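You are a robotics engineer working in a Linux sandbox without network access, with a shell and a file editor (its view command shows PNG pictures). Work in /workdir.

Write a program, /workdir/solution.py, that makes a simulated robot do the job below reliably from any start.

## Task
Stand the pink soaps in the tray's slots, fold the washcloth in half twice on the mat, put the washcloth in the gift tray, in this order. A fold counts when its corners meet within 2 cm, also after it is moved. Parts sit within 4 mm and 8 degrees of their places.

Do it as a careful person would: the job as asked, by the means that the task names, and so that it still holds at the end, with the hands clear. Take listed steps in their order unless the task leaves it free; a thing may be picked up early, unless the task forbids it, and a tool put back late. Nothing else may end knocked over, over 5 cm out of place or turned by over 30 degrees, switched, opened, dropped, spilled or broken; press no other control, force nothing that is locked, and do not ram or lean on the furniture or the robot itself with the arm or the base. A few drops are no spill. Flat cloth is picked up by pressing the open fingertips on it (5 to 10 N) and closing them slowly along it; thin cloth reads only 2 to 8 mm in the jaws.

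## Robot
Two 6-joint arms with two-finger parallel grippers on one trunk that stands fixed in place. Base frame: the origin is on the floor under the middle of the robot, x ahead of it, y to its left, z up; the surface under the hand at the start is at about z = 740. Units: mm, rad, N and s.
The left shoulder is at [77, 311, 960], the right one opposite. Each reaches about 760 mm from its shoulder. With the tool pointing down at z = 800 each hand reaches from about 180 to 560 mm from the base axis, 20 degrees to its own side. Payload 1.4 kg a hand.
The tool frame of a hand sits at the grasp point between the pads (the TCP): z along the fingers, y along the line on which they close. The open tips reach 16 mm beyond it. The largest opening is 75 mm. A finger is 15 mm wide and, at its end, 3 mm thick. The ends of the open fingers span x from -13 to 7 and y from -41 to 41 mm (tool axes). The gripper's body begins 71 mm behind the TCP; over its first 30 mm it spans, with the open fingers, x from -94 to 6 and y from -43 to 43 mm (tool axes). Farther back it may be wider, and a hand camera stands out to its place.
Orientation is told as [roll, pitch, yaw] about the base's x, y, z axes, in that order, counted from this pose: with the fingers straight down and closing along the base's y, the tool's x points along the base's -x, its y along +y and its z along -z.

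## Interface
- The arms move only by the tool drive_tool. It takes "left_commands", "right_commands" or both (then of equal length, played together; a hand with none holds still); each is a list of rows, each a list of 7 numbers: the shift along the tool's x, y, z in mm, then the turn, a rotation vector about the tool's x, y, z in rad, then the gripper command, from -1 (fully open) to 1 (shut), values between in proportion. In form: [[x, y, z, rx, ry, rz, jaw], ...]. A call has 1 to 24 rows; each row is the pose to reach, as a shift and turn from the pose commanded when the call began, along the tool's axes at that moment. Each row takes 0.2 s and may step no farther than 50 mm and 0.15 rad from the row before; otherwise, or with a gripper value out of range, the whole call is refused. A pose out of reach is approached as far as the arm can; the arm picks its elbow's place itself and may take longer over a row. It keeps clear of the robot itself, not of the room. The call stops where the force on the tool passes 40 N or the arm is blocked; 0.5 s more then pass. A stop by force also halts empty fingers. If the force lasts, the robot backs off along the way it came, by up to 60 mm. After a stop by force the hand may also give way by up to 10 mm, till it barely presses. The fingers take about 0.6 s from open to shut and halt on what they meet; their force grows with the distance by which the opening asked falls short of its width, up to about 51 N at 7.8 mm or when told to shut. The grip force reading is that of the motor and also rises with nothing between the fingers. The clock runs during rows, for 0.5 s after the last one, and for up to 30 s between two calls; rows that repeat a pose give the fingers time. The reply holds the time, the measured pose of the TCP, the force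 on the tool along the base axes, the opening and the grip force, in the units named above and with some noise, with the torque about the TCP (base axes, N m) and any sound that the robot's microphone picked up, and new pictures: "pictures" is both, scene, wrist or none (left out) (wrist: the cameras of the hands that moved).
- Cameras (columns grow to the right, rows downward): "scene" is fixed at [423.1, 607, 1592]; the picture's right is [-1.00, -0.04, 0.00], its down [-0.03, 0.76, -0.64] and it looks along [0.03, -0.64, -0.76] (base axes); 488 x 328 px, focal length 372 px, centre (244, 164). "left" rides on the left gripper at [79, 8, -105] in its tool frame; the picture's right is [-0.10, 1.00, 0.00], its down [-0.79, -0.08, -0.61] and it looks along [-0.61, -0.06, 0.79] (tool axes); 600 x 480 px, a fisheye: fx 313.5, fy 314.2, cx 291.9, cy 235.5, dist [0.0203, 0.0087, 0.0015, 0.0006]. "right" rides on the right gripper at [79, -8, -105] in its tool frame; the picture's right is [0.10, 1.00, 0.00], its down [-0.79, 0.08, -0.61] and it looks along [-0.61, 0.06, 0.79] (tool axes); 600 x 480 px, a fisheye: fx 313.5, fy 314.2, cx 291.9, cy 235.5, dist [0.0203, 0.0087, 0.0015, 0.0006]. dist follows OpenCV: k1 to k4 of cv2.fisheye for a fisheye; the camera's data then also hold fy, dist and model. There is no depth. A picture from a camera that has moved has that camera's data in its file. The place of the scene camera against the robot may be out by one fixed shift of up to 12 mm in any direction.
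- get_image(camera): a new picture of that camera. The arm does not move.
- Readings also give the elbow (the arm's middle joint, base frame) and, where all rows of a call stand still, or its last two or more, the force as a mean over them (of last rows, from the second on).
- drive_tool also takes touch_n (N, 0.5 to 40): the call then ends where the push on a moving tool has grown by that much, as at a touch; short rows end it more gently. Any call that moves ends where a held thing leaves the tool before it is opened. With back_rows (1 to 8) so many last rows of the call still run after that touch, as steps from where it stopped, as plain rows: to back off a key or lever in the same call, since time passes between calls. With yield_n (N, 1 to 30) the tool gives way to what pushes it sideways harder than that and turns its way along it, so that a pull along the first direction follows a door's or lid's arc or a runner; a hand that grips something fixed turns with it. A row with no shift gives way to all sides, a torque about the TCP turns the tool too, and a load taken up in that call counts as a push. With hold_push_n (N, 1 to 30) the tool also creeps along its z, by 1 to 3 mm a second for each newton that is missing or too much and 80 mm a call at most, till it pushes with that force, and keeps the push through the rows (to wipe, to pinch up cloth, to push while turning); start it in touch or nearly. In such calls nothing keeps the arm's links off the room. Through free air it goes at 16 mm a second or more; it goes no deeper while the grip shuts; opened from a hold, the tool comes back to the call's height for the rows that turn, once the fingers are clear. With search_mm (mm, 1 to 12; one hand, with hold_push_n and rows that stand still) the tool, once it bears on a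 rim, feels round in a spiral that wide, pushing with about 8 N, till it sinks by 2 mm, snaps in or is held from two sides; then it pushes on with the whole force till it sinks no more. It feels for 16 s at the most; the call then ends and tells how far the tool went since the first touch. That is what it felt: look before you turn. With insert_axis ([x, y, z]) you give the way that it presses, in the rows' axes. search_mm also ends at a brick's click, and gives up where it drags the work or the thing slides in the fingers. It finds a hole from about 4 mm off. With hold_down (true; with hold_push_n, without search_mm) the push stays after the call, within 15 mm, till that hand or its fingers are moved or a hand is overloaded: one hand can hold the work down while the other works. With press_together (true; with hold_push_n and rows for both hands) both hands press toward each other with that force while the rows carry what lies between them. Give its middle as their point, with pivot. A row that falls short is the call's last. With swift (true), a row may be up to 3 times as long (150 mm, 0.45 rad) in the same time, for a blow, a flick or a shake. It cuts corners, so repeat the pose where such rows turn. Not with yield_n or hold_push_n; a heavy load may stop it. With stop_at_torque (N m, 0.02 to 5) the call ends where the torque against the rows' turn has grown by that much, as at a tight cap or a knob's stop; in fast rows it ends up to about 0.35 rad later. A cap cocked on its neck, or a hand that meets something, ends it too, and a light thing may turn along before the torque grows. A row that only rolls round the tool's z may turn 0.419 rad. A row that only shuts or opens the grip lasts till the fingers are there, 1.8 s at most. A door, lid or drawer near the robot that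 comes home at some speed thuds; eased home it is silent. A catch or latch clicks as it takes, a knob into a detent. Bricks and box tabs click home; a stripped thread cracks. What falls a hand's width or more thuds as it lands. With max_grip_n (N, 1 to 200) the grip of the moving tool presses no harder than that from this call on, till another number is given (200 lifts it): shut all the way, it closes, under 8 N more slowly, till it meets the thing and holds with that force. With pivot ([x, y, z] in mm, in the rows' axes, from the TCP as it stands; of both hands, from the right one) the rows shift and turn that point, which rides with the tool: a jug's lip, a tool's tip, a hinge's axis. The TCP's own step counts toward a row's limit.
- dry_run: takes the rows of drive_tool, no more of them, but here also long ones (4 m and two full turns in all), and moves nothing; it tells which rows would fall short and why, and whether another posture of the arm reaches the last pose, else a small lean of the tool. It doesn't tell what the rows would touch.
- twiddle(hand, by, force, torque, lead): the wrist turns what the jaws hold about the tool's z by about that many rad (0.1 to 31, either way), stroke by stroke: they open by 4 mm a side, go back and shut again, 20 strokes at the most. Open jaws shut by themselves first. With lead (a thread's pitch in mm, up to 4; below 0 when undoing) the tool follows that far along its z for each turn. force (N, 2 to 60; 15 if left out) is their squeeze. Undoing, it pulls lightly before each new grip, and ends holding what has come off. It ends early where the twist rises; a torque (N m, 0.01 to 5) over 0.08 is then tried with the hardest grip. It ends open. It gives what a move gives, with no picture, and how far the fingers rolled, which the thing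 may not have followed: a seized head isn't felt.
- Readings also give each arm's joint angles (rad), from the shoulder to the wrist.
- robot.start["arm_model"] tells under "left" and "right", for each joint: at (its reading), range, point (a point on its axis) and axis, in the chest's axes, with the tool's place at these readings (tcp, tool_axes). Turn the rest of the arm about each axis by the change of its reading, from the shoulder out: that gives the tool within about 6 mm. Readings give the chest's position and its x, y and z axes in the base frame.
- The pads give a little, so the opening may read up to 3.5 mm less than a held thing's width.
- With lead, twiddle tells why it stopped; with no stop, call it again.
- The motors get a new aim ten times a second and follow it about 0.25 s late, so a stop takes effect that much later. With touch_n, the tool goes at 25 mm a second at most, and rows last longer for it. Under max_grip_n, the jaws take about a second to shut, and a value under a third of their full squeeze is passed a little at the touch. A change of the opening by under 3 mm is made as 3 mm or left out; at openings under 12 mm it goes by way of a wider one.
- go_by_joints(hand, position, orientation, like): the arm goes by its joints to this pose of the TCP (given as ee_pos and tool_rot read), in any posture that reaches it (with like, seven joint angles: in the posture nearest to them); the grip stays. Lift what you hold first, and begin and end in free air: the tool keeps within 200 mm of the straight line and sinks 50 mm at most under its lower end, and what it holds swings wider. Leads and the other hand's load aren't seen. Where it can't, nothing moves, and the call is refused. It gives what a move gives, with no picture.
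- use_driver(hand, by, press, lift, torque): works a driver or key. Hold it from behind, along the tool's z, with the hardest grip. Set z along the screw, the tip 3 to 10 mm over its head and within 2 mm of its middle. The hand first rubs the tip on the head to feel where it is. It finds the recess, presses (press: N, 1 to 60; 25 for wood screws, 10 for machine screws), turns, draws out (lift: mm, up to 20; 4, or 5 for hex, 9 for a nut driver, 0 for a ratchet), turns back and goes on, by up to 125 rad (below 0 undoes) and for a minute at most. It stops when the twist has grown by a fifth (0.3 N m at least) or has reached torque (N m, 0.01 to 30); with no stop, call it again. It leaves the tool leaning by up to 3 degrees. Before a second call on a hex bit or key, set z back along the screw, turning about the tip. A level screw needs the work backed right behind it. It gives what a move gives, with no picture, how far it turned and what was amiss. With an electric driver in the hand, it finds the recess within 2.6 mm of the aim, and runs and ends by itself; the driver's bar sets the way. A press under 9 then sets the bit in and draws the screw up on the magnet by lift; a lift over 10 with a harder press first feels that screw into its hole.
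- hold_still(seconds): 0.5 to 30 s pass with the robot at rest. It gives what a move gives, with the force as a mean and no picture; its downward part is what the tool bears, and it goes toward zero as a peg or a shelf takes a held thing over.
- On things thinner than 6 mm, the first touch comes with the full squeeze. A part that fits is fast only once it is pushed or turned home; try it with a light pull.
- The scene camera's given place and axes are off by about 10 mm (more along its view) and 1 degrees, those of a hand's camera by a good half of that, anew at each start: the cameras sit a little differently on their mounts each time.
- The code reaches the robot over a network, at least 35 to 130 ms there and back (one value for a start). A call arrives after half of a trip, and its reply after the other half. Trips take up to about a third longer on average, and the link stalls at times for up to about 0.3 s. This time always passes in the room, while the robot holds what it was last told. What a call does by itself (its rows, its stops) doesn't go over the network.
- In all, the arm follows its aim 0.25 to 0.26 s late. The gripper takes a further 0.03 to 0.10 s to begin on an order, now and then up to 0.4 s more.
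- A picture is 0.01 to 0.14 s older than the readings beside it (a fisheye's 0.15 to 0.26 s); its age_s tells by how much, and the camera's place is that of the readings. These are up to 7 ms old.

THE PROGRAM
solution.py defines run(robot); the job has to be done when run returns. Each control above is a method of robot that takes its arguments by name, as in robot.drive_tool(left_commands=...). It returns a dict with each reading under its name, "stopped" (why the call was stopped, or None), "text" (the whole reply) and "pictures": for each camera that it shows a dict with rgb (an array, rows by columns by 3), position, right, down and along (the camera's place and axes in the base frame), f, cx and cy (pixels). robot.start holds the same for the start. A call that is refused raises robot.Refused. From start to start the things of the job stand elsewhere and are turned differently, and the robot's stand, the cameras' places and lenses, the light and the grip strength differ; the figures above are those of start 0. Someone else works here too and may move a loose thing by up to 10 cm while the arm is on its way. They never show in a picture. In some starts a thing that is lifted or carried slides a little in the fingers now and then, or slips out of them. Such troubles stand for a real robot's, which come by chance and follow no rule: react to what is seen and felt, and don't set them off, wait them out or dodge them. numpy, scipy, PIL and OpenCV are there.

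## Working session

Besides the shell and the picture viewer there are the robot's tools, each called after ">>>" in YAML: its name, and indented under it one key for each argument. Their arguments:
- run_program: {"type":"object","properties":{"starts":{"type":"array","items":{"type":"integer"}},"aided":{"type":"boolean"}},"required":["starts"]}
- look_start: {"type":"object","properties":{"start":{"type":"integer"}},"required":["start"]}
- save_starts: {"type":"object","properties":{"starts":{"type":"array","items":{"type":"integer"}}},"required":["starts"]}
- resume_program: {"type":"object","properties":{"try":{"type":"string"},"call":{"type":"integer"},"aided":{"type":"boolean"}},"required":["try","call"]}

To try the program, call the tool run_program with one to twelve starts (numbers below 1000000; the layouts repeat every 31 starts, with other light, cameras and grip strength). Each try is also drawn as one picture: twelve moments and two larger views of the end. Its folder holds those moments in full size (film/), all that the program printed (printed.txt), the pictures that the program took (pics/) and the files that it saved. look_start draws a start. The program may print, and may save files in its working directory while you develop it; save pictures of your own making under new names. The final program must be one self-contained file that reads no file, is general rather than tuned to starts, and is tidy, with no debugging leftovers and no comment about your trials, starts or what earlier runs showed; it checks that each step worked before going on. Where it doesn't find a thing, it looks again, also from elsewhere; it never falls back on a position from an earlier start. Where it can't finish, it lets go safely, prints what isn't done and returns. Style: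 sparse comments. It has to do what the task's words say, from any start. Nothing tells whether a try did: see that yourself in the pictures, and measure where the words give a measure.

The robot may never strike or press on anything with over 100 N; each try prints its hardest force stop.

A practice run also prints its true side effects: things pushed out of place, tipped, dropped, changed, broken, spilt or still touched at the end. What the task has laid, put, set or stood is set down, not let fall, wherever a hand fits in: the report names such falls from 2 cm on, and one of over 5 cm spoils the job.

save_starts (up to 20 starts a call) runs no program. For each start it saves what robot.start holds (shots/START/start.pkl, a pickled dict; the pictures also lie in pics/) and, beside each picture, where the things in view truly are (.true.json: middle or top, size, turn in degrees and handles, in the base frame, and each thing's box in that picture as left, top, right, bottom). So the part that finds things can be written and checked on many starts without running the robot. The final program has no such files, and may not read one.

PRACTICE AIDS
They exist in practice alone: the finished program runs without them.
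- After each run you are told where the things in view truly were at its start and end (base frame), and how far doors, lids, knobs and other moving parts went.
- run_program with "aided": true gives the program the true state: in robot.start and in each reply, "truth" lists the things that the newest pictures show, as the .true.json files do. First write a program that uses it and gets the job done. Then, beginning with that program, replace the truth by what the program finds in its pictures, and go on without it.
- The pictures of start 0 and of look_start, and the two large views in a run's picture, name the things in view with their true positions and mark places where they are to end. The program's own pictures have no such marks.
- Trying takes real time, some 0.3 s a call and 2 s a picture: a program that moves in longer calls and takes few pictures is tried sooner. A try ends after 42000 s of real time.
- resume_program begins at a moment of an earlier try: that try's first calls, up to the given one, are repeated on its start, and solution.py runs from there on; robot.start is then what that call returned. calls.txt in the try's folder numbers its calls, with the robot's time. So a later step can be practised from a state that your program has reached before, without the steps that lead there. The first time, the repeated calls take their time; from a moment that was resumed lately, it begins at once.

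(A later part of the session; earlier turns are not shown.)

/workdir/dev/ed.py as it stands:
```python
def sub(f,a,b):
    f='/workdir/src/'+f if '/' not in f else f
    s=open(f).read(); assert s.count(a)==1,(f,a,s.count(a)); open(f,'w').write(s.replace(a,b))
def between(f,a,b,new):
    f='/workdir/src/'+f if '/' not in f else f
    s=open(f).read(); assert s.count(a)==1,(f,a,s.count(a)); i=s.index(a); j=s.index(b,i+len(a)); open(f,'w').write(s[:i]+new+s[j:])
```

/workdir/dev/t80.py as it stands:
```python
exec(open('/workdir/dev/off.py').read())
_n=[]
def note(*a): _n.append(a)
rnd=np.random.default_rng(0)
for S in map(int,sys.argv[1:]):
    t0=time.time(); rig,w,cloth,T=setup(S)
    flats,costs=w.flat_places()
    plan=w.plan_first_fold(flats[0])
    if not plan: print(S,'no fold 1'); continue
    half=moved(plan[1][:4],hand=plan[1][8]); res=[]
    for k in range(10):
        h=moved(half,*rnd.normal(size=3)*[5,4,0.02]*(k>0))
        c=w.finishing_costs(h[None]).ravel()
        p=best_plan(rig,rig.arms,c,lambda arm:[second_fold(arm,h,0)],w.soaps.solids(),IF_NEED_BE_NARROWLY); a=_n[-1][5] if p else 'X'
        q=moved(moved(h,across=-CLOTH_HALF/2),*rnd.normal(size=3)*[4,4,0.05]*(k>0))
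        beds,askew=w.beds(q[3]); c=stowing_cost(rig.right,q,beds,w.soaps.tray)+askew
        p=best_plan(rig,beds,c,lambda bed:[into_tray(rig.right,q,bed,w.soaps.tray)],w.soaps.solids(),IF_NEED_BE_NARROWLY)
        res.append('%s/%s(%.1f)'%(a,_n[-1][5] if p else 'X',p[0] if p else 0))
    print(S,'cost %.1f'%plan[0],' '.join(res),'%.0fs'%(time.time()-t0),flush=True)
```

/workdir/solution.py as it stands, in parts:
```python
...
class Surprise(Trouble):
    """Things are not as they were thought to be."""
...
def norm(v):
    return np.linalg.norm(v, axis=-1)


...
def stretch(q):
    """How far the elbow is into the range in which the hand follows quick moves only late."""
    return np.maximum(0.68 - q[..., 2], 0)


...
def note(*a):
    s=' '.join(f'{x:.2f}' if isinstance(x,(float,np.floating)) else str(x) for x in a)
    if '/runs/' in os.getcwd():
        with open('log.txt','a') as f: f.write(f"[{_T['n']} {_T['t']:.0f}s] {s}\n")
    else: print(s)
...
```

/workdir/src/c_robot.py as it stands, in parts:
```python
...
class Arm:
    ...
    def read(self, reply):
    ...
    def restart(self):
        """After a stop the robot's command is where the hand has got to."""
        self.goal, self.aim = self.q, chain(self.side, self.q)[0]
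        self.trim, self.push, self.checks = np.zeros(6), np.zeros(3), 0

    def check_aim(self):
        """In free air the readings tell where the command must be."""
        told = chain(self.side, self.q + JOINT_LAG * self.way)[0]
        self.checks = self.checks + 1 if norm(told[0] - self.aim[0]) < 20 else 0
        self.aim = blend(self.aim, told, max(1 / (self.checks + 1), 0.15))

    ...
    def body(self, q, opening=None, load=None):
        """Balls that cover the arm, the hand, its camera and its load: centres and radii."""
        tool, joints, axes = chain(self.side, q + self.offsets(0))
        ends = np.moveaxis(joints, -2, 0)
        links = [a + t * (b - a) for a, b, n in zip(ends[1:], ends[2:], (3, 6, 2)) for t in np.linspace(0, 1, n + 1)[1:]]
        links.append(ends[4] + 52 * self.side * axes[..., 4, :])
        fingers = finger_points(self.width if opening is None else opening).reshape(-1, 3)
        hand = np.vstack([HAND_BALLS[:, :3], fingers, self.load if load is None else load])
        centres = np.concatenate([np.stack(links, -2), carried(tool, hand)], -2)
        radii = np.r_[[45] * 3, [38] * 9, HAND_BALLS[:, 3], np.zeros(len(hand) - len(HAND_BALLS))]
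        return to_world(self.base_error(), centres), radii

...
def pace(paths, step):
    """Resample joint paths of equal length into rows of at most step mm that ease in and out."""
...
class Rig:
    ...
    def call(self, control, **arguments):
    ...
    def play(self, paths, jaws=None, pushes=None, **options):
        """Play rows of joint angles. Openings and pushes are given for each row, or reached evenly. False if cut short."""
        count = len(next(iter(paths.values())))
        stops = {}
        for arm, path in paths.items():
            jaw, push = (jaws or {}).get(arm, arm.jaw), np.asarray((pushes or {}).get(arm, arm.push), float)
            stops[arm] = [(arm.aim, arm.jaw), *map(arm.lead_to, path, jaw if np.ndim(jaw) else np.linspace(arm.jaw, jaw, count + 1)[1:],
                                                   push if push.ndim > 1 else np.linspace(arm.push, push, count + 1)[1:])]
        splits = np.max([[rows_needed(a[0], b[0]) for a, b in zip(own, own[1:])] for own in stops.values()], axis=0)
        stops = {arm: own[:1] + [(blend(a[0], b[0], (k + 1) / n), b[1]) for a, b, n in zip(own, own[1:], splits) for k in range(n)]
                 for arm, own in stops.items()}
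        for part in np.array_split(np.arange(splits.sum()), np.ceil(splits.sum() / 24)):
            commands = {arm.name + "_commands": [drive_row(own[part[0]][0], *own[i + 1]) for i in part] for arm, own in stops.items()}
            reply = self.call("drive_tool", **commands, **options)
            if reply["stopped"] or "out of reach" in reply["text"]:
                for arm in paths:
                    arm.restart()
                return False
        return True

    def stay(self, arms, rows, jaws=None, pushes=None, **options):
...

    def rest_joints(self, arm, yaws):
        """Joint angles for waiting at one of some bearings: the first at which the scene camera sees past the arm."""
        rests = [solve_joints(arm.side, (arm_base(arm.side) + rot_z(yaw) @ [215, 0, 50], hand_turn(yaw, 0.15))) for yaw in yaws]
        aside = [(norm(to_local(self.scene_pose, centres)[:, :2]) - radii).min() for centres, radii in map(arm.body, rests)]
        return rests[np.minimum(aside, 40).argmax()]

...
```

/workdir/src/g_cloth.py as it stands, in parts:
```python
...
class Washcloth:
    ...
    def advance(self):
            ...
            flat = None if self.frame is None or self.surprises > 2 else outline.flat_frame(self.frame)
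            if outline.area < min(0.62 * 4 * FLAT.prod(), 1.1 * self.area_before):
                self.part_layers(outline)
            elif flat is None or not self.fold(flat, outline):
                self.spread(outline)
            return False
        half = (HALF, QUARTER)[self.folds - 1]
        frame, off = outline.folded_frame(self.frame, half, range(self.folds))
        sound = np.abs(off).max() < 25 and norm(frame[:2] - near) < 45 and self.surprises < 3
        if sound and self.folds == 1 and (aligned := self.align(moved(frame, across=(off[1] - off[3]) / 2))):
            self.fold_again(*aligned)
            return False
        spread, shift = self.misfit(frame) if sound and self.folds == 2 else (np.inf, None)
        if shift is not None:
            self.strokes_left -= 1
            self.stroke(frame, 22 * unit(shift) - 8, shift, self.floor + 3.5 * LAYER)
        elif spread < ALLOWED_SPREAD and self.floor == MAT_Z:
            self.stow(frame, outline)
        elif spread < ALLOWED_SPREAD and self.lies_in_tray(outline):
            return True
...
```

>>> run_program:
  starts: [7]
  aided: true

```text
start 7: the program ran to its end; ended at 211 s after 189 calls; force stops 0; side effects: none; picture: runs/093_start7/film.png
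truly, at the start (base frame, mm): gift tray middle [449.0, -356.0, 756.0], turned 75.0 degrees; guest soap middle [344.0, 201.0, 767.0], turned 61.0 degrees; guest soap middle [479.0, 119.0, 767.0], turned 144.0 degrees; guest soap middle [377.0, 120.0, 767.0], turned -49.0 degrees; guest soap middle [700.0, 112.0, 767.0], turned -26.0 degrees; washcloth middle [374.0, -91.0, 757.0], its own corners [[392.0, -96.0, 744.0], [461.0, -188.0, 745.0], [288.0, -112.0, 677.0], [361.0, 46.0, 746.0]], 39% lying open; mat top [488.0, -90.0, 742.0], turned -90.0 degrees; gift tray top [441.0, -389.0, 746.0], turned 75.0 degrees; brown mailer right front ear middle [370.0, 383.0, 741.0], turned to -0.0 degrees (shut 90.0, open 0.0); brown mailer front wall middle [369.0, 490.0, 741.0], turned to 0.0 degrees (shut 90.0, open 0.0); brown mailer right outer wall middle [447.0, 374.0, 741.0], turned to -0.0 degrees (shut 90.0, open 0.0); brown mailer middle [447.0, 490.0, 741.0], turned -90.0 degrees; brown mailer right wall top middle [447.0, 343.0, 741.0], turned to -0.0 degrees (shut 90.0, open 0.0); brown mailer left front ear middle [370.0, 597.0, 741.0], turned to -0.0 degrees (shut 90.0, open 0.0); brown mailer right inner wall middle [447.0, 313.0, 741.0], turned to -0.0 degrees (shut 90.0, open 0.0); brown mailer left outer wall middle [447.0, 606.0, 741.0], turned to -0.0 degrees (shut 90.0, open 0.0)
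truly, at the end (base frame, mm): gift tray middle [449.0, -356.0, 756.0], turned 75.0 degrees; guest soap middle [344.0, 201.0, 767.0], turned 61.0 degrees; guest soap middle [479.0, 119.0, 767.0], turned 144.0 degrees; guest soap middle [377.0, 120.0, 767.0], turned -49.0 degrees; guest soap middle [700.0, 112.0, 767.0], turned -26.0 degrees; washcloth middle [374.0, -91.0, 757.0], its own corners [[392.0, -96.0, 744.0], [461.0, -188.0, 745.0], [288.0, -112.0, 677.0], [361.0, 46.0, 746.0]], 39% lying open; mat top [488.0, -90.0, 742.0], turned -90.0 degrees; gift tray top [441.0, -389.0, 746.0], turned 75.0 degrees; brown mailer right front ear middle [370.0, 383.0, 741.0], turned to -0.0 degrees (shut 90.0, open 0.0); brown mailer front wall middle [369.0, 490.0, 741.0], turned to 0.0 degrees (shut 90.0, open 0.0); brown mailer right outer wall middle [447.0, 374.0, 741.0], turned to -0.0 degrees (shut 90.0, open 0.0); brown mailer right wall top middle [447.0, 343.0, 741.0], turned to -0.0 degrees (shut 90.0, open 0.0); brown mailer right inner wall middle [447.0, 313.0, 741.0], turned to -0.0 degrees (shut 90.0, open 0.0); brown mailer middle [447.0, 490.0, 741.0], turned -90.0 degrees; brown mailer left front ear middle [370.0, 597.0, 741.0], turned to -0.0 degrees (shut 90.0, open 0.0); banded soap bar middle [448.0, 220.0, 755.0], turned -4.0 degrees
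truly, parts that move: brown mailer right front ear turns from 90 (shut) to 0 (open) degrees: -0 at the start, -0 to -0 on the way, -0 at the end; brown mailer front wall turns from 90 (shut) to 0 (open) degrees: 0 at the start, 0 to 0 on the way, 0 at the end; brown mailer right outer wall turns from 90 (shut) to 0 (open) degrees: -0 at the start, -0 to -0 on the way, -0 at the end; brown mailer right wall top turns from 90 (shut) to 0 (open) degrees: -0 at the start, -0 to -0 on the way, -0 at the end; brown mailer left front ear turns from 90 (shut) to 0 (open) degrees: -0 at the start, -0 to -0 on the way, -0 at the end; brown mailer right inner wall turns from 90 (shut) to 0 (open) degrees: -0 at the start, -0 to -0 on the way, -0 at the end; brown mailer left outer wall turns from 90 (shut) to 0 (open) degrees: -0 at the start, -0 to -0 on the way, -0 at the end
```

```bash
cd /workdir; cut -c1-330 runs/093_start7/log.txt
```

```text
[33 35s] 0 0.0 0 -0.22 ball 12 20/21(2) 18/19(2) 15/17(2) 13/14(2) 10/11(2) 8/8(1) 5/6(2) 3/4(2) 0/2(2) -2/-0(1) -5/-3(1) -7/-6(1) -10/-9(2)
[34 39s] skip 0 0 0 0
[62 66s] 0 0.2 0.17 -0.22 ball 18 13/13(2) 10/11(2) 8/8(2) 5/5(2) 3/3(2) 0/1(2) -2/-2(2) -5/-4(2) -7/-7(2) -10/-9(3) -12/-10(3) -15/-10(4) -17/-11(5)
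[84 89s]   ! ['the right forearm leant on something, up to 4 N']
[86 91s]   ! ['the right forearm leant on something, up to 6 N']
[87 92s]   ! ['the right forearm leant on something, up to 5 N']
[87 92s] -100 0.0 0 -0.22 ball 18 13/12(2) 10/10(2) 8/7(2) 5/5(2) 3/2(2) 0/-0(2) -2/-2(2) -5/-5(2) -7/-6(2) -10/-7(3) -12/-7(4)L
[88 94s]   ! ['the right forearm leant on something, up to 4 N']
[88 94s] skip 120 0 0.30 -0.22
[103 110s]   ! ['the right forearm leant on something, up to 6 N']
[105 111s]   ! ['the right forearm leant on something, up to 8 N']
[107 113s]   ! ['the right forearm leant on something, up to 9 N']
[108 114s]   ! ['the right forearm leant on something, up to 5 N']
[108 114s] 120 0.0 0.60 0 ball 11 12/12(3) 10/9(3) 7/7(2) 5/4(3) 2/1(3) -1/0(3) -4/-0(4) -6/-0(5) -9/-1(5)L
[109 117s]   ! ['the right forearm leant on something, up to 4 N']
[124 134s]   ! ['the right forearm leant on something, up to 6 N']
[125 135s]   ! ['the right forearm leant on something, up to 4 N']
[125 135s] 0 -1.6 0 0 ball 11 12/11(3) 10/8(3) 7/6(2) 4/3(2) 1/3(3) -1/3(4) -4/2(5)L
[126 137s]   ! ['the right forearm leant on something, up to 4 N']
[141 152s]   ! ['the right forearm leant on something, up to 5 N']
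[142 153s]   ! ['the right forearm leant on something, up to 5 N']
[142 153s] 0 -1.6 -0.35 0 ball 11 12/12(3) 10/9(3) 7/7(3) 4/4(3) 1/3(3) -1/3(4) -4/2(4)L
[156 169s]   ! ['the right forearm leant on something, up to 5 N']
[157 170s]   ! ['the right forearm leant on something, up to 5 N']
[157 170s] -100 -1.6 -0.20 0 ball 11 12/11(2) 10/9(2) 7/6(2) 4/6(3) 1/5(4) -1/5(4)L
[158 172s]   ! ['the right forearm leant on something, up to 5 N']
[187 205s] 0 1.6 0 0 ball 26 13/11(1) 10/9(1) 8/7(1) 5/4(1) 3/2(1) 0/-1(1) -2/-3(2) -5/-5(2) -7/-8(2) -10/-10(2) -12/-10(3) -15/-10(4) -17/-10(5)
[188 207s] skip 170 0 0.60 -0.22
```

```bash
cd /workdir; (python3 dev/t80.py $(seq 0 15) > out/p_a0.txt &  python3 dev/t80.py $(seq 16 30) > out/p_a1.txt; wait); cat out/p_a0.txt out/p_a1.txt; python3 - <<'E'
exec(open('dev/ed.py').read())
sub('c_robot.py','[38] * 9, HAND','[38] * 8, 45, HAND')
E
(python3 dev/t80.py $(seq 0 15) > out/p_b0.txt &  python3 dev/t80.py $(seq 16 30) > out/p_b1.txt; wait); echo; diff <(cat out/p_a?.txt | sed 's/ [0-9]*s$//') <(cat out/p_b?.txt | sed 's/ [0-9]*s$//')
```

```text
0 cost 2.5 4/4(0.3) 4/4(0.3) 4/4(0.4) 4/4(0.3) 4/4(0.3) 4/4(0.4) 4/4(0.4) 4/4(0.4) 4/4(0.3) 4/4(0.4) 8s
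1 cost 3.3 4/4(2.6) 4/4(2.6) 4/4(2.4) 4/4(2.8) 4/4(2.4) 4/4(2.5) 4/4(2.5) 4/4(2.4) 4/4(2.5) 4/4(2.5) 8s
2 cost 0.9 4/4(0.2) 4/4(0.3) 4/4(0.2) 4/4(0.3) 4/4(0.2) 4/4(0.2) 4/4(0.2) 4/4(0.2) 4/4(0.1) 4/4(0.1) 8s
3 cost 2.6 4/4(1.4) 4/4(1.4) 4/4(1.4) 4/4(1.5) 4/4(1.5) 4/4(1.4) 4/4(1.4) 4/4(1.4) 4/4(1.5) 4/4(1.4) 7s
4 cost 1.5 4/4(0.3) 4/4(0.3) 4/4(0.3) 4/4(0.3) 4/4(0.4) 4/4(0.3) 4/4(0.4) 4/4(0.4) 4/4(0.3) 4/4(0.3) 7s
5 cost 0.4 4/4(0.0) 4/4(0.1) 4/4(0.1) 4/4(0.1) 4/4(0.0) 4/4(0.1) 4/4(0.1) 4/4(0.0) 4/4(0.2) 4/4(0.1) 7s
6 cost 4.4 4/4(3.9) 4/4(3.8) 4/4(4.0) 4/4(4.0) 4/4(4.0) 4/4(3.9) 4/4(3.8) 4/4(4.1) 4/4(3.5) 4/4(3.9) 7s
7 cost 3.7 4/4(1.1) 4/4(1.1) 4/4(1.1) 4/4(1.1) 4/4(1.1) 4/4(1.1) 4/4(1.2) 4/4(1.1) 4/4(1.1) 4/4(1.1) 7s
8 cost 2.7 4/4(2.0) 4/4(2.0) 4/4(2.1) 4/4(2.0) 4/4(1.9) 4/4(2.0) 4/4(1.9) 4/4(2.0) 4/4(2.0) 4/4(1.9) 7s
9 cost 3.8 4/4(0.7) 4/4(0.7) 4/4(0.7) 4/4(0.7) 4/4(0.7) 4/4(0.8) 4/4(0.7) 4/4(0.8) 4/4(0.7) 4/4(0.8) 7s
10 cost 3.1 4/4(0.1) 4/4(0.1) 4/4(0.1) 4/4(0.1) 4/4(0.2) 4/4(0.2) 4/4(0.1) 4/4(0.1) 4/4(0.1) 4/4(0.1) 7s
11 cost 4.6 4/4(5.7) 4/4(5.8) 4/4(5.4) 4/4(6.0) 4/4(5.8) 4/4(5.5) 4/1(4.4) 4/4(5.8) 4/4(5.8) 4/4(5.7) 7s
12 cost 1.7 4/4(0.2) 4/4(0.2) 4/4(0.2) 4/4(0.2) 4/4(0.2) 4/4(0.2) 4/4(0.3) 4/4(0.2) 4/4(0.2) 4/4(0.3) 8s
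13 cost 0.6 4/4(0.1) 4/4(0.2) 4/4(0.1) 4/4(0.1) 4/4(0.2) 4/4(0.2) 4/4(0.1) 4/4(0.1) 4/4(0.2) 4/4(0.1) 8s
14 cost 1.9 4/4(1.3) 4/4(1.3) 4/4(1.3) 4/4(1.3) 4/4(1.3) 4/4(1.3) 4/4(1.2) 4/4(1.3) 4/4(1.3) 4/4(1.2) 8s
15 cost 1.3 4/4(1.1) 4/4(1.0) 4/4(1.1) 4/4(1.1) 4/4(1.0) 4/4(1.0) 4/4(1.0) 4/4(1.1) 4/4(1.1) 4/4(1.1) 7s
16 cost 0.2 4/4(0.1) 4/4(0.1) 4/4(0.2) 4/4(0.1) 4/4(0.1) 4/4(0.2) 4/4(0.2) 4/4(0.2) 4/4(0.2) 4/4(0.1) 8s
17 cost 0.1 4/4(0.0) 4/4(0.1) 4/4(0.1) 4/4(0.0) 4/4(0.1) 4/4(0.1) 4/4(0.0) 4/4(0.1) 4/4(0.0) 4/4(0.1) 8s
18 cost 2.8 4/4(2.3) 4/4(2.4) 4/4(2.5) 4/4(2.9) 4/4(2.2) 4/4(2.1) 4/4(2.3) 4/4(2.2) 4/4(2.3) 4/4(1.9) 8s
19 cost 2.2 4/4(1.7) 4/4(1.7) 4/4(1.7) 4/4(1.8) 4/4(1.8) 4/4(1.7) 4/4(1.6) 4/4(1.7) 4/4(1.8) 4/4(1.7) 7s
20 cost 3.6 4/4(1.5) 4/4(1.4) 4/4(1.6) 4/4(1.4) 4/4(1.5) 4/4(1.6) 4/4(1.6) 4/4(1.5) 4/4(1.4) 4/4(1.4) 7s
21 cost 4.2 4/4(2.7) 4/4(2.7) 4/4(2.7) 4/4(2.5) 4/4(2.7) 4/4(2.7) 4/4(2.4) 4/4(2.7) 4/4(2.6) 4/4(2.7) 7s
22 cost 2.6 4/4(2.0) 4/4(2.0) 4/4(2.0) 4/4(2.0) 4/4(2.0) 4/4(2.0) 4/4(1.9) 4/4(2.0) 4/4(2.2) 4/4(2.0) 7s
23 cost 0.2 4/4(0.1) 4/4(0.1) 4/4(0.1) 4/4(0.1) 4/4(0.1) 4/4(0.1) 4/4(0.1) 4/4(0.1) 4/4(0.1) 4/4(0.1) 7s
24 cost 4.6 4/4(1.2) 4/4(1.2) 4/4(1.3) 4/4(1.1) 4/4(1.1) 4/4(1.2) 4/4(1.1) 4/4(1.4) 4/4(1.5) 4/4(0.8) 7s
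25 cost 4.4 4/4(0.3) 4/4(0.3) 4/4(0.5) 4/4(0.3) 4/4(0.3) 4/4(0.3) 4/4(0.3) 4/4(0.4) 4/4(0.4) 4/4(0.4) 7s
26 cost 4.1 4/4(1.3) 4/4(1.3) 4/4(1.3) 4/4(1.3) 4/4(1.2) 4/4(1.2) 4/4(1.4) 4/4(1.2) 4/4(1.2) 4/4(1.3) 7s
27 cost 0.4 4/4(0.2) 4/4(0.2) 4/4(0.2) 4/4(0.3) 4/4(0.2) 4/4(0.2) 4/4(0.3) 4/4(0.3) 4/4(0.2) 4/4(0.3) 7s
28 cost 2.6 4/4(1.3) 4/4(1.3) 4/4(1.3) 4/4(1.3) 4/4(1.3) 4/4(1.3) 4/4(1.3) 4/4(1.3) 4/4(1.3) 4/4(1.3) 9s
29 cost 0.5 4/4(0.0) 4/4(0.0) 4/4(0.0) 4/4(0.0) 4/4(0.0) 4/4(0.0) 4/4(0.1) 4/4(0.0) 4/4(0.1) 4/4(0.0) 8s
30 cost 0.4 4/4(0.1) 4/4(0.1) 4/4(0.0) 4/4(0.1) 4/4(0.0) 4/4(0.1) 4/4(0.1) 4/4(0.1) 4/4(0.0) 4/4(0.1) 8s
```

```bash
cd /workdir; grep -n "\[38\]" src/c_robot.py; diff <(cat out/p_a?.txt | sed 's/ [0-9]*s$//') <(cat out/p_b?.txt | sed 's/ [0-9]*s$//'); wc -l out/p_b?.txt; diff -r old/src_0550 src
```

```text
109:        radii = np.r_[[45] * 3, [38] * 8, 45, HAND_BALLS[:, 3], np.zeros(len(hand) - len(HAND_BALLS))]
  16 out/p_b0.txt
  15 out/p_b1.txt
  31 total
diff -r old/src_0550/a_geometry.py src/a_geometry.py
166a167
> STRAIGHT_ELBOW = np.arctan2(FOREARM[2], FOREARM[0])
202c203
<     q3 = bend + np.arctan2(FOREARM[2], FOREARM[0])
---
>     q3 = bend + STRAIGHT_ELBOW
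209a211,216
> 
> 
> def stretch(q):
>     """How far the elbow is into the range in which the hand follows quick moves only late."""
>     return np.maximum(0.68 - q[..., 2], 0)
> 
diff -r old/src_0550/c_robot.py src/c_robot.py
109c109
<         radii = np.r_[[45] * 3, [38] * 9, HAND_BALLS[:, 3], np.zeros(len(hand) - len(HAND_BALLS))]
---
>         radii = np.r_[[45] * 3, [38] * 8, 45, HAND_BALLS[:, 3], np.zeros(len(hand) - len(HAND_BALLS))]
165c165,166
<         effort = np.maximum(effort, np.maximum(norm(np.diff(p, axis=0)) / step, turn / min(0.11, 0.006 * step)))
---
>         straightening = np.abs(np.diff(1 / np.sin(np.clip(path[:, 2], JOINT_LOW[2], 0.9) - STRAIGHT_ELBOW)))
>         effort = np.maximum(effort, np.max([norm(np.diff(p, axis=0)) / step, turn / min(0.11, 0.006 * step), 8 * straightening], axis=0))
208c209
<         if reply['stopped'] or 'reach' in reply['text'] or 'sound' in reply['text'] or 'heard' in reply['text']: note('  !', [l for l in reply['text'].split('\n') if not l.startswith(('left_', 'right_', 'chest', 'time', 'left joints', 'right joints'))])  #dev
---
>         if reply['stopped'] or 'leant' in reply['text'] or 'reach' in reply['text'] or 'sound' in reply['text'] or 'heard' in reply['text']: note('  !', [l for l in reply['text'].split('\n') if not l.startswith(('left_', 'right_', 'chest', 'time', 'left joints', 'right joints'))])  #dev
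296,298c297,301
<         if not self.play(pace(paths, 36.0), jaws, {arm: np.zeros(3) for arm in goals}):
<             return False
<         for arm in goals:
---
>         arrived = self.play(pace(paths, 36.0), jaws, {arm: np.zeros(3) for arm in goals})
>         if not arrived: note('  swing cut short')  #dev
>         if not arrived or any(stretch(path).any() for path in paths.values()):
>             self.call("hold_still", seconds=1.8)
>         for arm in goals if arrived else ():
300d302
<         return True
361c363
<             best = np.argmax(3 * worth @ need / need.sum() + (1 if radius else 2) * apart - 0.12 * norm(q - arm.q))
---
>             best = np.argmax(3 * worth @ need / need.sum() + (1 if radius else 2) * apart - 0.12 * norm(q - arm.q) - 3 * stretch(q))
382c384,385
<         self.swing({arm: q[fine][np.argmin(costs[some][fine] + 0.04 * norm(q[fine] - arm.q))]}, arm.empty_opening(), floor)
---
>         costs = np.where(fine, costs[some] + 0.04 * norm(q - arm.q) + stretch(q), np.inf)
>         self.swing({arm: q[costs.argmin()]}, arm.empty_opening(), floor)
diff -r old/src_0550/f_cloth_plan.py src/f_cloth_plan.py
51a52,56
>     def parted(self, row, width, height):
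>         """A row like the opened one, but raised, and with the hand swung from the wrist, which may be near a wall."""
>         swing = np.sign(row[5]) * (width / 2 - 4) / (WRIST_TO_TCP[2] + FINGER_REACH)
>         return raised(self.opened(row, width), height) - np.r_[np.zeros(5), swing]
> 
diff -r old/src_0550/g_cloth.py src/g_cloth.py
416c416
<             paths = {arm: [arm.joints(fingers_at(raised(grip.opened(rows[-1], width), height)), arm.way[0]) for width, height in zip(widths, heights)]
---
>             paths = {arm: [arm.joints(fingers_at(grip.parted(rows[-1], width, height)), arm.way[0]) for width, height in zip(widths, heights)]
```

```bash
cd /workdir; python3 - <<'E'
exec(open('dev/ed.py').read())
between('c_robot.py','''        arrived = self.play(pace(paths, 36.0)''','''    def rest_joints''','''        if self.play(pace(paths, 36.0), jaws, {arm: np.zeros(3) for arm in goals}):
            for arm in goals:
                arm.check_aim()

''')
sub('c_robot.py','''        count = len(next(iter(paths.values())))
        stops = {}
''','''        count, whole, stops = len(next(iter(paths.values()))), True, {}
        stretched = any(stretch(np.vstack([arm.q, path])).any() for arm, path in paths.items())
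''')
sub('c_robot.py','''                for arm in paths:
                    arm.restart()
                return False
        return True
''','''                whole = False
                for arm in paths:
                    arm.restart()
                break
        if stretched:
            note('   stretched', *[round(np.degrees(np.min(np.array(path)[:, 2]))) for path in paths.values()])  #dev
            self.call("hold_still", seconds=1.5)
        return whole
''')
E
sed -n 212,245p src/c_robot.py; python3 dev/build.py dev; grep -n "def run" solution.py
```

```text
                arm.read(reply)
        return reply

    def play(self, paths, jaws=None, pushes=None, **options):
        """Play rows of joint angles. Openings and pushes are given for each row, or reached evenly. False if cut short."""
        count, whole, stops = len(next(iter(paths.values()))), True, {}
        stretched = any(stretch(np.vstack([arm.q, path])).any() for arm, path in paths.items())
        for arm, path in paths.items():
            jaw, push = (jaws or {}).get(arm, arm.jaw), np.asarray((pushes or {}).get(arm, arm.push), float)
            stops[arm] = [(arm.aim, arm.jaw), *map(arm.lead_to, path, jaw if np.ndim(jaw) else np.linspace(arm.jaw, jaw, count + 1)[1:],
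                                                   push if push.ndim > 1 else np.linspace(arm.push, push, count + 1)[1:])]
        splits = np.max([[rows_needed(a[0], b[0]) for a, b in zip(own, own[1:])] for own in stops.values()], axis=0)
        stops = {arm: own[:1] + [(blend(a[0], b[0], (k + 1) / n), b[1]) for a, b, n in zip(own, own[1:], splits) for k in range(n)]
                 for arm, own in stops.items()}
        for part in np.array_split(np.arange(splits.sum()), np.ceil(splits.sum() / 24)):
            commands = {arm.name + "_commands": [drive_row(own[part[0]][0], *own[i + 1]) for i in part] for arm, own in stops.items()}
            reply = self.call("drive_tool", **commands, **options)
            if reply["stopped"] or "out of reach" in reply["text"]:
                whole = False
                for arm in paths:
                    arm.restart()
                break
        if stretched:
            note('   stretched', *[round(np.degrees(np.min(np.array(path)[:, 2]))) for path in paths.values()])  #dev
            self.call("hold_still", seconds=1.5)
        return whole

    def stay(self, arms, rows, jaws=None, pushes=None, **options):
        return self.play({arm: [arm.goal] * rows for arm in arms}, jaws, pushes, **options)

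    def path_through(self, arm, poses):
        """Joint angles along straight lines from the hand's target through some poses."""
        stops = [arm.target] + list(poses)
        dense = [blend(a, b, t) for a, b in zip(stops, stops[1:]) for t in np.linspace(0, 1, 9)[1:]]
1193:    def run(self):
1438:    def run(self):
2250:    def run(self):
2667:def run(robot):
```

```bash
cd /workdir; python3 - <<'E'
exec(open('dev/ed.py').read())
sub('g_cloth.py','''        sound = np.abs(off).max() < 25 and norm(frame[:2] - near) < 45 and self.surprises < 3
''','''        sound = np.abs(off).max() < 25 and norm(frame[:2] - near) < 45 and self.surprises < 3
        if not sound and not self.surprises:
            raise Surprise("the folded washcloth doesn't look as it should")
''')
E
python3 dev/build.py final; cp solution.py old/final_2.py; python3 dev/build.py dev
```

```text
(no output)
```

>>> run_program:
  starts: [175,178,174,184,185,176]
  aided: true

```text
start 175: the program ran to its end; ended at 854 s after 473 calls; force stops 0; side effects: none; picture: runs/094_start175/film.png
truly, at the start (base frame, mm): gift tray middle [516.0, -243.0, 756.0], turned -120.0 degrees; guest soap middle [408.0, 233.0, 767.0], turned -107.0 degrees; guest soap middle [639.0, 231.0, 767.0], turned 157.0 degrees; guest soap middle [473.0, 234.0, 767.0], turned -81.0 degrees; guest soap middle [552.0, 321.0, 767.0], turned 103.0 degrees; washcloth middle [441.0, 23.0, 760.0], its own corners [[454.0, 25.0, 745.0], [529.0, -59.0, 745.0], [321.0, 30.0, 745.0], [446.0, 162.0, 746.0]], 40% lying open; mat top [488.0, 10.0, 742.0], turned -90.0 degrees; gift tray top [533.0, -213.0, 747.0], turned -120.0 degrees; brown mailer right front ear middle [370.0, 483.0, 741.0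], turned to -0.0 degrees (shut 90.0, open 0.0); brown mailer front wall middle [369.0, 590.0, 741.0], turned to 0.0 degrees (shut 90.0, open 0.0); brown mailer right outer wall middle [447.0, 474.0, 741.0], turned to -0.0 degrees (shut 90.0, open 0.0); brown mailer right wall top middle [447.0, 443.0, 741.0], turned to -0.0 degrees (shut 90.0, open 0.0); brown mailer right inner wall middle [447.0, 413.0, 741.0], turned to -0.0 degrees (shut 90.0, open 0.0); brown mailer middle [447.0, 590.0, 741.0], turned -90.0 degrees; brown mailer left front ear middle [370.0, 697.0, 741.0], turned to -0.0 degrees (shut 90.0, open 0.0); banded soap bar middle [448.0, 320.0, 755.0], turned -4.0 degrees
truly, at the end (base frame, mm): gift tray middle [516.0, -243.0, 757.0], turned -120.0 degrees; guest soap middle [533.0, -362.0, 772.0], turned -119.0 degrees; guest soap middle [404.0, -289.0, 772.0], turned -120.0 degrees; guest soap middle [491.0, -336.0, 772.0], turned -120.0 degrees; guest soap middle [446.0, -313.0, 772.0], turned 60.0 degrees; washcloth middle [514.0, -210.0, 759.0], its own corners [[421.0, -225.0, 758.0], [424.0, -227.0, 763.0], [432.0, -239.0, 770.0], [423.0, -229.0, 751.0]], 27% lying open; mat top [488.0, 10.0, 742.0], turned -90.0 degrees; gift tray top [532.0, -213.0, 747.0], turned -120.0 degrees; brown mailer right front ear middle [370.0, 483.0, 741.0], turned to -0.0 degrees (shut 90.0, open 0.0); banded soap bar middle [448.0, 320.0, 755.0], turned -4.0 degrees; brown mailer right inner wall middle [447.0, 413.0, 741.0], turned to -0.0 degrees (shut 90.0, open 0.0); brown mailer right wall top middle [447.0, 443.0, 741.0], turned to -0.0 degrees (shut 90.0, open 0.0); brown mailer right outer wall middle [447.0, 474.0, 741.0], turned to -0.0 degrees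 (shut 90.0, open 0.0); brown mailer front wall middle [369.0, 590.0, 741.0], turned to 0.0 degrees (shut 90.0, open 0.0); brown mailer middle [447.0, 590.0, 741.0], turned -90.0 degrees; brown mailer right back ear middle [525.0, 482.0, 741.0], turned to 0.0 degrees (shut 90.0, open 0.0)
truly, parts that move: brown mailer right front ear turns from 90 (shut) to 0 (open) degrees: -0 at the start, -0 to -0 on the way, -0 at the end; brown mailer front wall turns from 90 (shut) to 0 (open) degrees: 0 at the start, 0 to 0 on the way, 0 at the end; brown mailer right outer wall turns from 90 (shut) to 0 (open) degrees: -0 at the start, -0 to -0 on the way, -0 at the end; brown mailer right wall top turns from 90 (shut) to 0 (open) degrees: -0 at the start, -0 to -0 on the way, -0 at the end; brown mailer right inner wall turns from 90 (shut) to 0 (open) degrees: -0 at the start, -0 to -0 on the way, -0 at the end; brown mailer left front ear turns from 90 (shut) to 0 (open) degrees: -0 at the start, -0 to -0 on the way, -0 at the end; brown mailer right back ear turns from 90 (shut) to 0 (open) degrees: 0 at the start, 0 to 0 on the way, 0 at the end; brown mailer right lid wing turns from 90 (shut) to 0 (open) degrees: 0 at the start, 0 to 0 on the way, 0 at the end
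Done.

start 178: the program ran to its end; ended at 776 s after 437 calls; force stops 0; side effects: none; picture: runs/094_start178/film.png
truly, at the start (base frame, mm): gift tray middle [444.0, -362.0, 755.0], turned -12.0 degrees; guest soap middle [330.0, 185.0, 767.0], turned -45.0 degrees; guest soap middle [649.0, 193.0, 767.0], turned -167.0 degrees; guest soap middle [431.0, 194.0, 767.0], turned -149.0 degrees; guest soap middle [549.0, 229.0, 767.0], turned 155.0 degrees; washcloth middle [347.0, -43.0, 760.0], its own corners [[359.0, -48.0, 745.0], [433.0, -132.0, 745.0], [230.0, -48.0, 718.0], [353.0, 99.0, 746.0]], 42% lying open; mat top [438.0, -40.0, 742.0], turned -90.0 degrees; gift tray top [411.0, -355.0, 745.0], turned -12.0 degrees; brown mailer right front ear middle [319.0, 433.0, 741.0], turned to -0.0 degrees (shut 90.0, open 0.0); brown mailer front wall middle [318.0, 540.0, 741.0], turned to 0.0 degrees (shut 90.0, open 0.0); brown mailer right outer wall middle [397.0, 424.0, 741.0], turned to -0.0 degrees (shut 90.0, open 0.0); brown mailer right wall top middle [397.0, 393.0, 741.0], turned to -0.0 degrees (shut 90.0, open 0.0); brown mailer right inner wall middle [397.0, 363.0, 741.0], turned to -0.0 degrees (shut 90.0, open 0.0); brown mailer middle [397.0, 540.0, 741.0], turned -90.0 degrees; brown mailer right back ear middle [475.0, 433.0, 741.0], turned to 0.0 degrees (shut 90.0, open 0.0); banded soap bar middle [398.0, 270.0, 755.0], turned -4.0 degrees
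truly, at the end (base frame, mm): gift tray middle [443.0, -361.0, 755.0], turned -11.0 degrees; guest soap middle [520.0, -452.0, 772.0], turned 169.0 degrees; guest soap middle [529.0, -403.0, 772.0], turned 169.0 degrees; guest soap middle [549.0, -305.0, 772.0], turned 169.0 degrees; guest soap middle [539.0, -354.0, 772.0], turned 169.0 degrees; washcloth middle [402.0, -352.0, 757.0], its own corners [[349.0, -274.0, 755.0], [346.0, -274.0, 761.0], [345.0, -288.0, 773.0], [345.0, -279.0, 750.0]], 26% lying open; mat top [438.0, -40.0, 742.0], turned -90.0 degrees; gift tray top [409.0, -354.0, 745.0], turned -11.0 degrees; brown mailer right wall top middle [397.0, 393.0, 741.0], turned to -0.0 degrees (shut 90.0, open 0.0); brown mailer right outer wall middle [397.0, 424.0, 741.0], turned to -0.0 degrees (shut 90.0, open 0.0); brown mailer right inner wall middle [397.0, 363.0, 741.0], turned to -0.0 degrees (shut 90.0, open 0.0); banded soap bar middle [398.0, 270.0, 755.0], turned -4.0 degrees; brown mailer middle [397.0, 540.0, 741.0], turned -90.0 degrees; brown mailer right back ear middle [475.0, 433.0, 741.0], turned to 0.0 degrees (shut 90.0, open 0.0); brown mailer back wall middle [476.0, 540.0, 741.0], turned to -0.0 degrees (shut 90.0, open 0.0); brown mailer right lid wing middle [554.0, 443.0, 741.0], turned to 0.0 degrees (shut 90.0, open 0.0)
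truly, parts that move: brown mailer right front ear turns from 90 (shut) to 0 (open) degrees: -0 at the start, -0 to -0 on the way, -0 at the end; brown mailer front wall turns from 90 (shut) to 0 (open) degrees: 0 at the start, 0 to 0 on the way, 0 at the end; brown mailer right outer wall turns from 90 (shut) to 0 (open) degrees: -0 at the start, -0 to -0 on the way, -0 at the end; brown mailer right wall top turns from 90 (shut) to 0 (open) degrees: -0 at the start, -0 to -0 on the way, -0 at the end; brown mailer right inner wall turns from 90 (shut) to 0 (open) degrees: -0 at the start, -0 to -0 on the way, -0 at the end; brown mailer right back ear turns from 90 (shut) to 0 (open) degrees: 0 at the start, 0 to 0 on the way, 0 at the end; brown mailer right lid wing turns from 90 (shut) to 0 (open) degrees: 0 at the start, 0 to 0 on the way, 0 at the end; brown mailer back wall turns from 90 (shut) to 0 (open) degrees: -0 at the start, -0 to -0 on the way, -0 at the end
Done.

start 174: the program ran to its end; ended at 1123 s after 569 calls; force stops 1, the hardest at 40 N; side effects: none; picture: runs/094_start174/film.png
truly, at the start (base frame, mm): gift tray middle [592.0, -303.0, 756.0], turned 124.0 degrees; guest soap middle [688.0, 168.0, 767.0], turned 155.0 degrees; guest soap middle [394.0, 199.0, 767.0], turned 39.0 degrees; guest soap middle [580.0, 286.0, 767.0], turned -46.0 degrees; guest soap middle [541.0, 206.0, 767.0], turned -91.0 degrees; washcloth middle [441.0, -27.0, 760.0], its own corners [[454.0, -25.0, 745.0], [529.0, -109.0, 745.0], [321.0, -20.0, 745.0], [446.0, 112.0, 746.0]], 40% lying open; mat top [488.0, -40.0, 742.0], turned -90.0 degrees; gift tray top [611.0, -331.0, 746.0], turned 124.0 degrees; brown mailer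 front wall middle [368.0, 540.0, 741.0], turned to 0.0 degrees (shut 90.0, open 0.0); brown mailer right front ear middle [369.0, 433.0, 741.0], turned to -0.0 degrees (shut 90.0, open 0.0); brown mailer middle [447.0, 540.0, 741.0], turned -90.0 degrees; brown mailer right outer wall middle [447.0, 424.0, 741.0], turned to -0.0 degrees (shut 90.0, open 0.0); brown mailer left front ear middle [369.0, 647.0, 741.0], turned to -0.0 degrees (shut 90.0, open 0.0); brown mailer right wall top middle [447.0, 393.0, 741.0], turned to -0.0 degrees (shut 90.0, open 0.0); brown mailer right inner wall middle [447.0, 363.0, 741.0], turned to -0.0 degrees (shut 90.0, open 0.0); brown mailer left outer wall middle [447.0, 656.0, 741.0], turned to -0.0 degrees (shut 90.0, open 0.0)
truly, at the end (base frame, mm): gift tray middle [593.0, -304.0, 756.0], turned 124.0 degrees; guest soap middle [519.0, -239.0, 774.0], turned 124.0 degrees; guest soap middle [602.0, -184.0, 774.0], turned -56.0 degrees; guest soap middle [477.0, -267.0, 774.0], turned -57.0 degrees; guest soap middle [560.0, -211.0, 774.0], turned 123.0 degrees; washcloth middle [607.0, -342.0, 759.0], its own corners [[516.0, -338.0, 755.0], [512.0, -331.0, 762.0], [522.0, -341.0, 772.0], [515.0, -331.0, 752.0]], 26% lying open; mat top [488.0, -40.0, 742.0], turned -90.0 degrees; gift tray top [611.0, -332.0, 746.0], turned 124.0 degrees; brown mailer right front ear middle [369.0, 433.0, 741.0], turned to -0.0 degrees (shut 90.0, open 0.0); brown mailer right inner wall middle [447.0, 363.0, 741.0], turned to -0.0 degrees (shut 90.0, open 0.0); brown mailer right wall top middle [447.0, 393.0, 741.0], turned to -0.0 degrees (shut 90.0, open 0.0); brown mailer front wall middle [368.0, 540.0, 741.0], turned to 0.0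 degrees (shut 90.0, open 0.0); brown mailer right outer wall middle [447.0, 424.0, 741.0], turned to -0.0 degrees (shut 90.0, open 0.0); banded soap bar middle [448.0, 270.0, 755.0], turned -4.0 degrees; brown mailer middle [447.0, 540.0, 741.0], turned -90.0 degrees; brown mailer right back ear middle [525.0, 433.0, 741.0], turned to 0.0 degrees (shut 90.0, open 0.0)
truly, parts that move: brown mailer front wall turns from 90 (shut) to 0 (open) degrees: 0 at the start, 0 to 0 on the way, 0 at the end; brown mailer right front ear turns from 90 (shut) to 0 (open) degrees: -0 at the start, -0 to -0 on the way, -0 at the end; brown mailer right outer wall turns from 90 (shut) to 0 (open) degrees: -0 at the start, -0 to -0 on the way, -0 at the end; brown mailer left front ear turns from 90 (shut) to 0 (open) degrees: -0 at the start, -0 to -0 on the way, -0 at the end; brown mailer right wall top turns from 90 (shut) to 0 (open) degrees: -0 at the start, -0 to -0 on the way, -0 at the end; brown mailer right inner wall turns from 90 (shut) to 0 (open) degrees: -0 at the start, -0 to -0 on the way, -0 at the end; brown mailer left outer wall turns from 90 (shut) to 0 (open) degrees: -0 at the start, -0 to -0 on the way, -0 at the end; brown mailer right back ear turns from 90 (shut) to 0 (open) degrees: 0 at the start, 0 to 0 on the way, 0 at the end
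Done.

start 184: the program ran to its end; ended at 1010 s after 540 calls; force stops 0; side effects: none; picture: runs/094_start184/film.png
truly, at the start (base frame, mm): gift tray middle [432.0, -308.0, 755.0], turned -83.0 degrees; guest soap middle [366.0, 247.0, 767.0], turned -25.0 degrees; guest soap middle [476.0, 246.0, 767.0], turned -93.0 degrees; guest soap middle [563.0, 222.0, 767.0], turned 89.0 degrees; guest soap middle [741.0, 106.0, 767.0], turned -39.0 degrees; washcloth middle [407.0, 7.0, 761.0], its own corners [[420.0, 1.0, 745.0], [508.0, -66.0, 745.0], [276.0, -38.0, 736.0], [383.0, 137.0, 746.0]], 40% lying open; mat top [488.0, 10.0, 742.0], turned -90.0 degrees; gift tray top [428.0, -274.0, 745.0], turned -83.0 degrees; banded soap bar middle [448.0, 320.0, 755.0], turned -4.0 degrees; brown mailer right inner wall middle [447.0, 413.0, 741.0], turned to -0.0 degrees (shut 90.0, open 0.0); brown mailer right wall top middle [447.0, 443.0, 741.0], turned to -0.0 degrees (shut 90.0, open 0.0); brown mailer right front ear middle [370.0, 483.0, 741.0], turned to -0.0 degrees (shut 90.0, open 0.0); brown mailer right outer wall middle [447.0, 474.0, 741.0], turned to -0.0 degrees (shut 90.0, open 0.0); brown mailer right back ear middle [525.0, 482.0, 741.0], turned to 0.0 degrees (shut 90.0, open 0.0); brown mailer right lid wing middle [604.0, 493.0, 741.0], turned to 0.0 degrees (shut 90.0, open 0.0); brown mailer front wall middle [369.0, 590.0, 741.0], turned to 0.0 degrees (shut 90.0, open 0.0)
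truly, at the end (base frame, mm): gift tray middle [432.0, -309.0, 755.0], turned -83.0 degrees; guest soap middle [467.0, -400.0, 772.0], turned -83.0 degrees; guest soap middle [517.0, -392.0, 772.0], turned 97.0 degrees; guest soap middle [417.0, -404.0, 772.0], turned -83.0 degrees; guest soap middle [368.0, -410.0, 772.0], turned -83.0 degrees; washcloth middle [423.0, -277.0, 757.0], its own corners [[347.0, -236.0, 774.0], [350.0, -221.0, 760.0], [348.0, -222.0, 754.0], [344.0, -228.0, 748.0]], 26% lying open; mat top [488.0, 10.0, 742.0], turned -90.0 degrees; gift tray top [428.0, -275.0, 745.0], turned -83.0 degrees; brown mailer right front ear middle [370.0, 483.0, 741.0], turned to -0.0 degrees (shut 90.0, open 0.0); banded soap bar middle [448.0, 320.0, 755.0], turned -4.0 degrees; brown mailer right inner wall middle [447.0, 413.0, 741.0], turned to -0.0 degrees (shut 90.0, open 0.0); brown mailer right wall top middle [447.0, 443.0, 741.0], turned to -0.0 degrees (shut 90.0, open 0.0); brown mailer right outer wall middle [447.0, 474.0, 741.0], turned to -0.0 degrees (shut 90.0, open 0.0); brown mailer front wall middle [369.0, 590.0, 741.0], turned to 0.0 degrees (shut 90.0, open 0.0); brown mailer middle [447.0, 590.0, 741.0], turned -90.0 degrees; brown mailer right back ear middle [525.0, 482.0, 741.0], turned to 0.0 degrees (shut 90.0, open 0.0)
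truly, parts that move: brown mailer right inner wall turns from 90 (shut) to 0 (open) degrees: -0 at the start, -0 to -0 on the way, -0 at the end; brown mailer right wall top turns from 90 (shut) to 0 (open) degrees: -0 at the start, -0 to -0 on the way, -0 at the end; brown mailer right front ear turns from 90 (shut) to 0 (open) degrees: -0 at the start, -0 to -0 on the way, -0 at the end; brown mailer right outer wall turns from 90 (shut) to 0 (open) degrees: -0 at the start, -0 to -0 on the way, -0 at the end; brown mailer right back ear turns from 90 (shut) to 0 (open) degrees: 0 at the start, 0 to 0 on the way, 0 at the end; brown mailer right lid wing turns from 90 (shut) to 0 (open) degrees: 0 at the start, 0 to 0 on the way, 0 at the end; brown mailer front wall turns from 90 (shut) to 0 (open) degrees: 0 at the start, 0 to 0 on the way, 0 at the end; brown mailer back wall turns from 90 (shut) to 0 (open) degrees: -0 at the start, -0 to -0 on the way, -0 at the end
Done.

start 185: the program ran to its end; ended at 1107 s after 558 calls; force stops 0; side effects: none; picture: runs/094_start185/film.png
truly, at the start (base frame, mm): gift tray middle [535.0, -350.0, 756.0], turned 2.0 degrees; guest soap middle [354.0, 202.0, 767.0], turned 80.0 degrees; guest soap middle [441.0, 141.0, 767.0], turned -63.0 degrees; guest soap middle [595.0, 196.0, 767.0], turned -123.0 degrees; guest soap middle [594.0, 104.0, 768.0], turned 66.0 degrees; washcloth middle [441.0, -77.0, 760.0], its own corners [[454.0, -75.0, 745.0], [529.0, -159.0, 745.0], [321.0, -70.0, 745.0], [446.0, 62.0, 746.0]], 40% lying open; mat top [488.0, -90.0, 742.0], turned -90.0 degrees; gift tray top [501.0, -351.0, 746.0], turned 2.0 degrees; brown mailer front wall middle [369.0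, 490.0, 741.0], turned to 0.0 degrees (shut 90.0, open 0.0); brown mailer right front ear middle [370.0, 383.0, 741.0], turned to -0.0 degrees (shut 90.0, open 0.0); brown mailer middle [447.0, 490.0, 741.0], turned -90.0 degrees; brown mailer left front ear middle [370.0, 597.0, 741.0], turned to -0.0 degrees (shut 90.0, open 0.0); brown mailer right outer wall middle [447.0, 374.0, 741.0], turned to -0.0 degrees (shut 90.0, open 0.0); brown mailer right wall top middle [447.0, 343.0, 741.0], turned to -0.0 degrees (shut 90.0, open 0.0); brown mailer right inner wall middle [447.0, 313.0, 741.0], turned to -0.0 degrees (shut 90.0, open 0.0); brown mailer left outer wall middle [447.0, 606.0, 741.0], turned to -0.0 degrees (shut 90.0, open 0.0)
truly, at the end (base frame, mm): gift tray middle [535.0, -349.0, 756.0], turned 2.0 degrees; guest soap middle [630.0, -421.0, 772.0], turned 3.0 degrees; guest soap middle [629.0, -371.0, 773.0], turned 2.0 degrees; guest soap middle [627.0, -321.0, 773.0], turned -178.0 degrees; guest soap middle [626.0, -271.0, 774.0], turned 2.0 degrees; washcloth middle [501.0, -360.0, 759.0], its own corners [[433.0, -306.0, 749.0], [433.0, -298.0, 771.0], [434.0, -297.0, 760.0], [432.0, -295.0, 754.0]], 26% lying open; mat top [488.0, -90.0, 742.0], turned -90.0 degrees; gift tray top [501.0, -350.0, 746.0], turned 2.0 degrees; brown mailer right front ear middle [370.0, 383.0, 741.0], turned to -0.0 degrees (shut 90.0, open 0.0); brown mailer front wall middle [369.0, 490.0, 741.0], turned to 0.0 degrees (shut 90.0, open 0.0); brown mailer right outer wall middle [447.0, 374.0, 741.0], turned to -0.0 degrees (shut 90.0, open 0.0); brown mailer right wall top middle [447.0, 343.0, 741.0], turned to -0.0 degrees (shut 90.0, open 0.0); brown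 mailer right inner wall middle [447.0, 313.0, 741.0], turned to -0.0 degrees (shut 90.0, open 0.0); brown mailer middle [447.0, 490.0, 741.0], turned -90.0 degrees; banded soap bar middle [448.0, 220.0, 755.0], turned -4.0 degrees; brown mailer right back ear middle [525.0, 382.0, 741.0], turned to 0.0 degrees (shut 90.0, open 0.0)
truly, parts that move: brown mailer front wall turns from 90 (shut) to 0 (open) degrees: 0 at the start, 0 to 0 on the way, 0 at the end; brown mailer right front ear turns from 90 (shut) to 0 (open) degrees: -0 at the start, -0 to -0 on the way, -0 at the end; brown mailer left front ear turns from 90 (shut) to 0 (open) degrees: -0 at the start, -0 to -0 on the way, -0 at the end; brown mailer right outer wall turns from 90 (shut) to 0 (open) degrees: -0 at the start, -0 to -0 on the way, -0 at the end; brown mailer right wall top turns from 90 (shut) to 0 (open) degrees: -0 at the start, -0 to -0 on the way, -0 at the end; brown mailer right inner wall turns from 90 (shut) to 0 (open) degrees: -0 at the start, -0 to -0 on the way, -0 at the end; brown mailer left outer wall turns from 90 (shut) to 0 (open) degrees: -0 at the start, -0 to -0 on the way, -0 at the end; brown mailer right back ear turns from 90 (shut) to 0 (open) degrees: 0 at the start, 0 to 0 on the way, 0 at the end
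Done.

start 176: the program ran to its end; ended at 1995 s after 1000 calls; force stops 0; side effects: none; picture: runs/094_start176/film.png
truly, at the start (base frame, mm): gift tray middle [303.0, -593.0, 756.0], turned -82.0 degrees; guest soap middle [545.0, -11.0, 767.0], turned -123.0 degrees; guest soap middle [542.0, -143.0, 767.0], turned 89.0 degrees; guest soap middle [602.0, -184.0, 767.0], turned -179.0 degrees; guest soap middle [692.0, -275.0, 767.0], turned -47.0 degrees; washcloth middle [415.0, -320.0, 762.0], its own corners [[443.0, -331.0, 745.0], [418.0, -439.0, 746.0], [325.0, -235.0, 745.0], [519.0, -226.0, 746.0]], 41% lying open; mat top [423.0, -338.0, 742.0], turned -135.0 degrees; gift tray top [298.0, -559.0, 746.0], turned -82.0 degrees; banded soap bar middle [614.0, -91.0, 755.0], turned -49.0 degrees
truly, at the end (base frame, mm): gift tray middle [303.0, -593.0, 757.0], turned -82.0 degrees; guest soap middle [291.0, -689.0, 772.0], turned 98.0 degrees; guest soap middle [390.0, -675.0, 772.0], turned -82.0 degrees; guest soap middle [341.0, -682.0, 772.0], turned 98.0 degrees; guest soap middle [241.0, -696.0, 772.0], turned -82.0 degrees; washcloth middle [456.0, -217.0, 763.0], its own corners [[365.0, -170.0, 745.0], [480.0, -309.0, 753.0], [476.0, -281.0, 745.0], [403.0, -189.0, 745.0]], 26% lying open; mat top [423.0, -338.0, 742.0], turned -135.0 degrees; gift tray top [298.0, -559.0, 747.0], turned -82.0 degrees
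truly, parts that move: brown mailer right inner wall turns from 90 (shut) to 0 (open) degrees: -0 at the start, -0 to -0 on the way, -0 at the end; brown mailer right wall top turns from 90 (shut) to 0 (open) degrees: -0 at the start, -0 to -0 on the way, -0 at the end; brown mailer right front ear turns from 90 (shut) to 0 (open) degrees: -0 at the start, -0 to -0 on the way, -0 at the end; brown mailer right outer wall turns from 90 (shut) to 0 (open) degrees: -0 at the start, -0 to -0 on the way, -0 at the end; brown mailer right back ear turns from 90 (shut) to 0 (open) degrees: 0 at the start, 0 to 0 on the way, 0 at the end; brown mailer front wall turns from 90 (shut) to 0 (open) degrees: 0 at the start, 0 to 0 on the way, 0 at the end; brown mailer right lid wing turns from 90 (shut) to 0 (open) degrees: 0 at the start, 0 to 0 on the way, 0 at the end; brown mailer back wall turns from 90 (shut) to 0 (open) degrees: -0 at the start, -0 to -0 on the way, -0 at the end
Not done: folding the washcloth, laying it in the tray (time limit).
```

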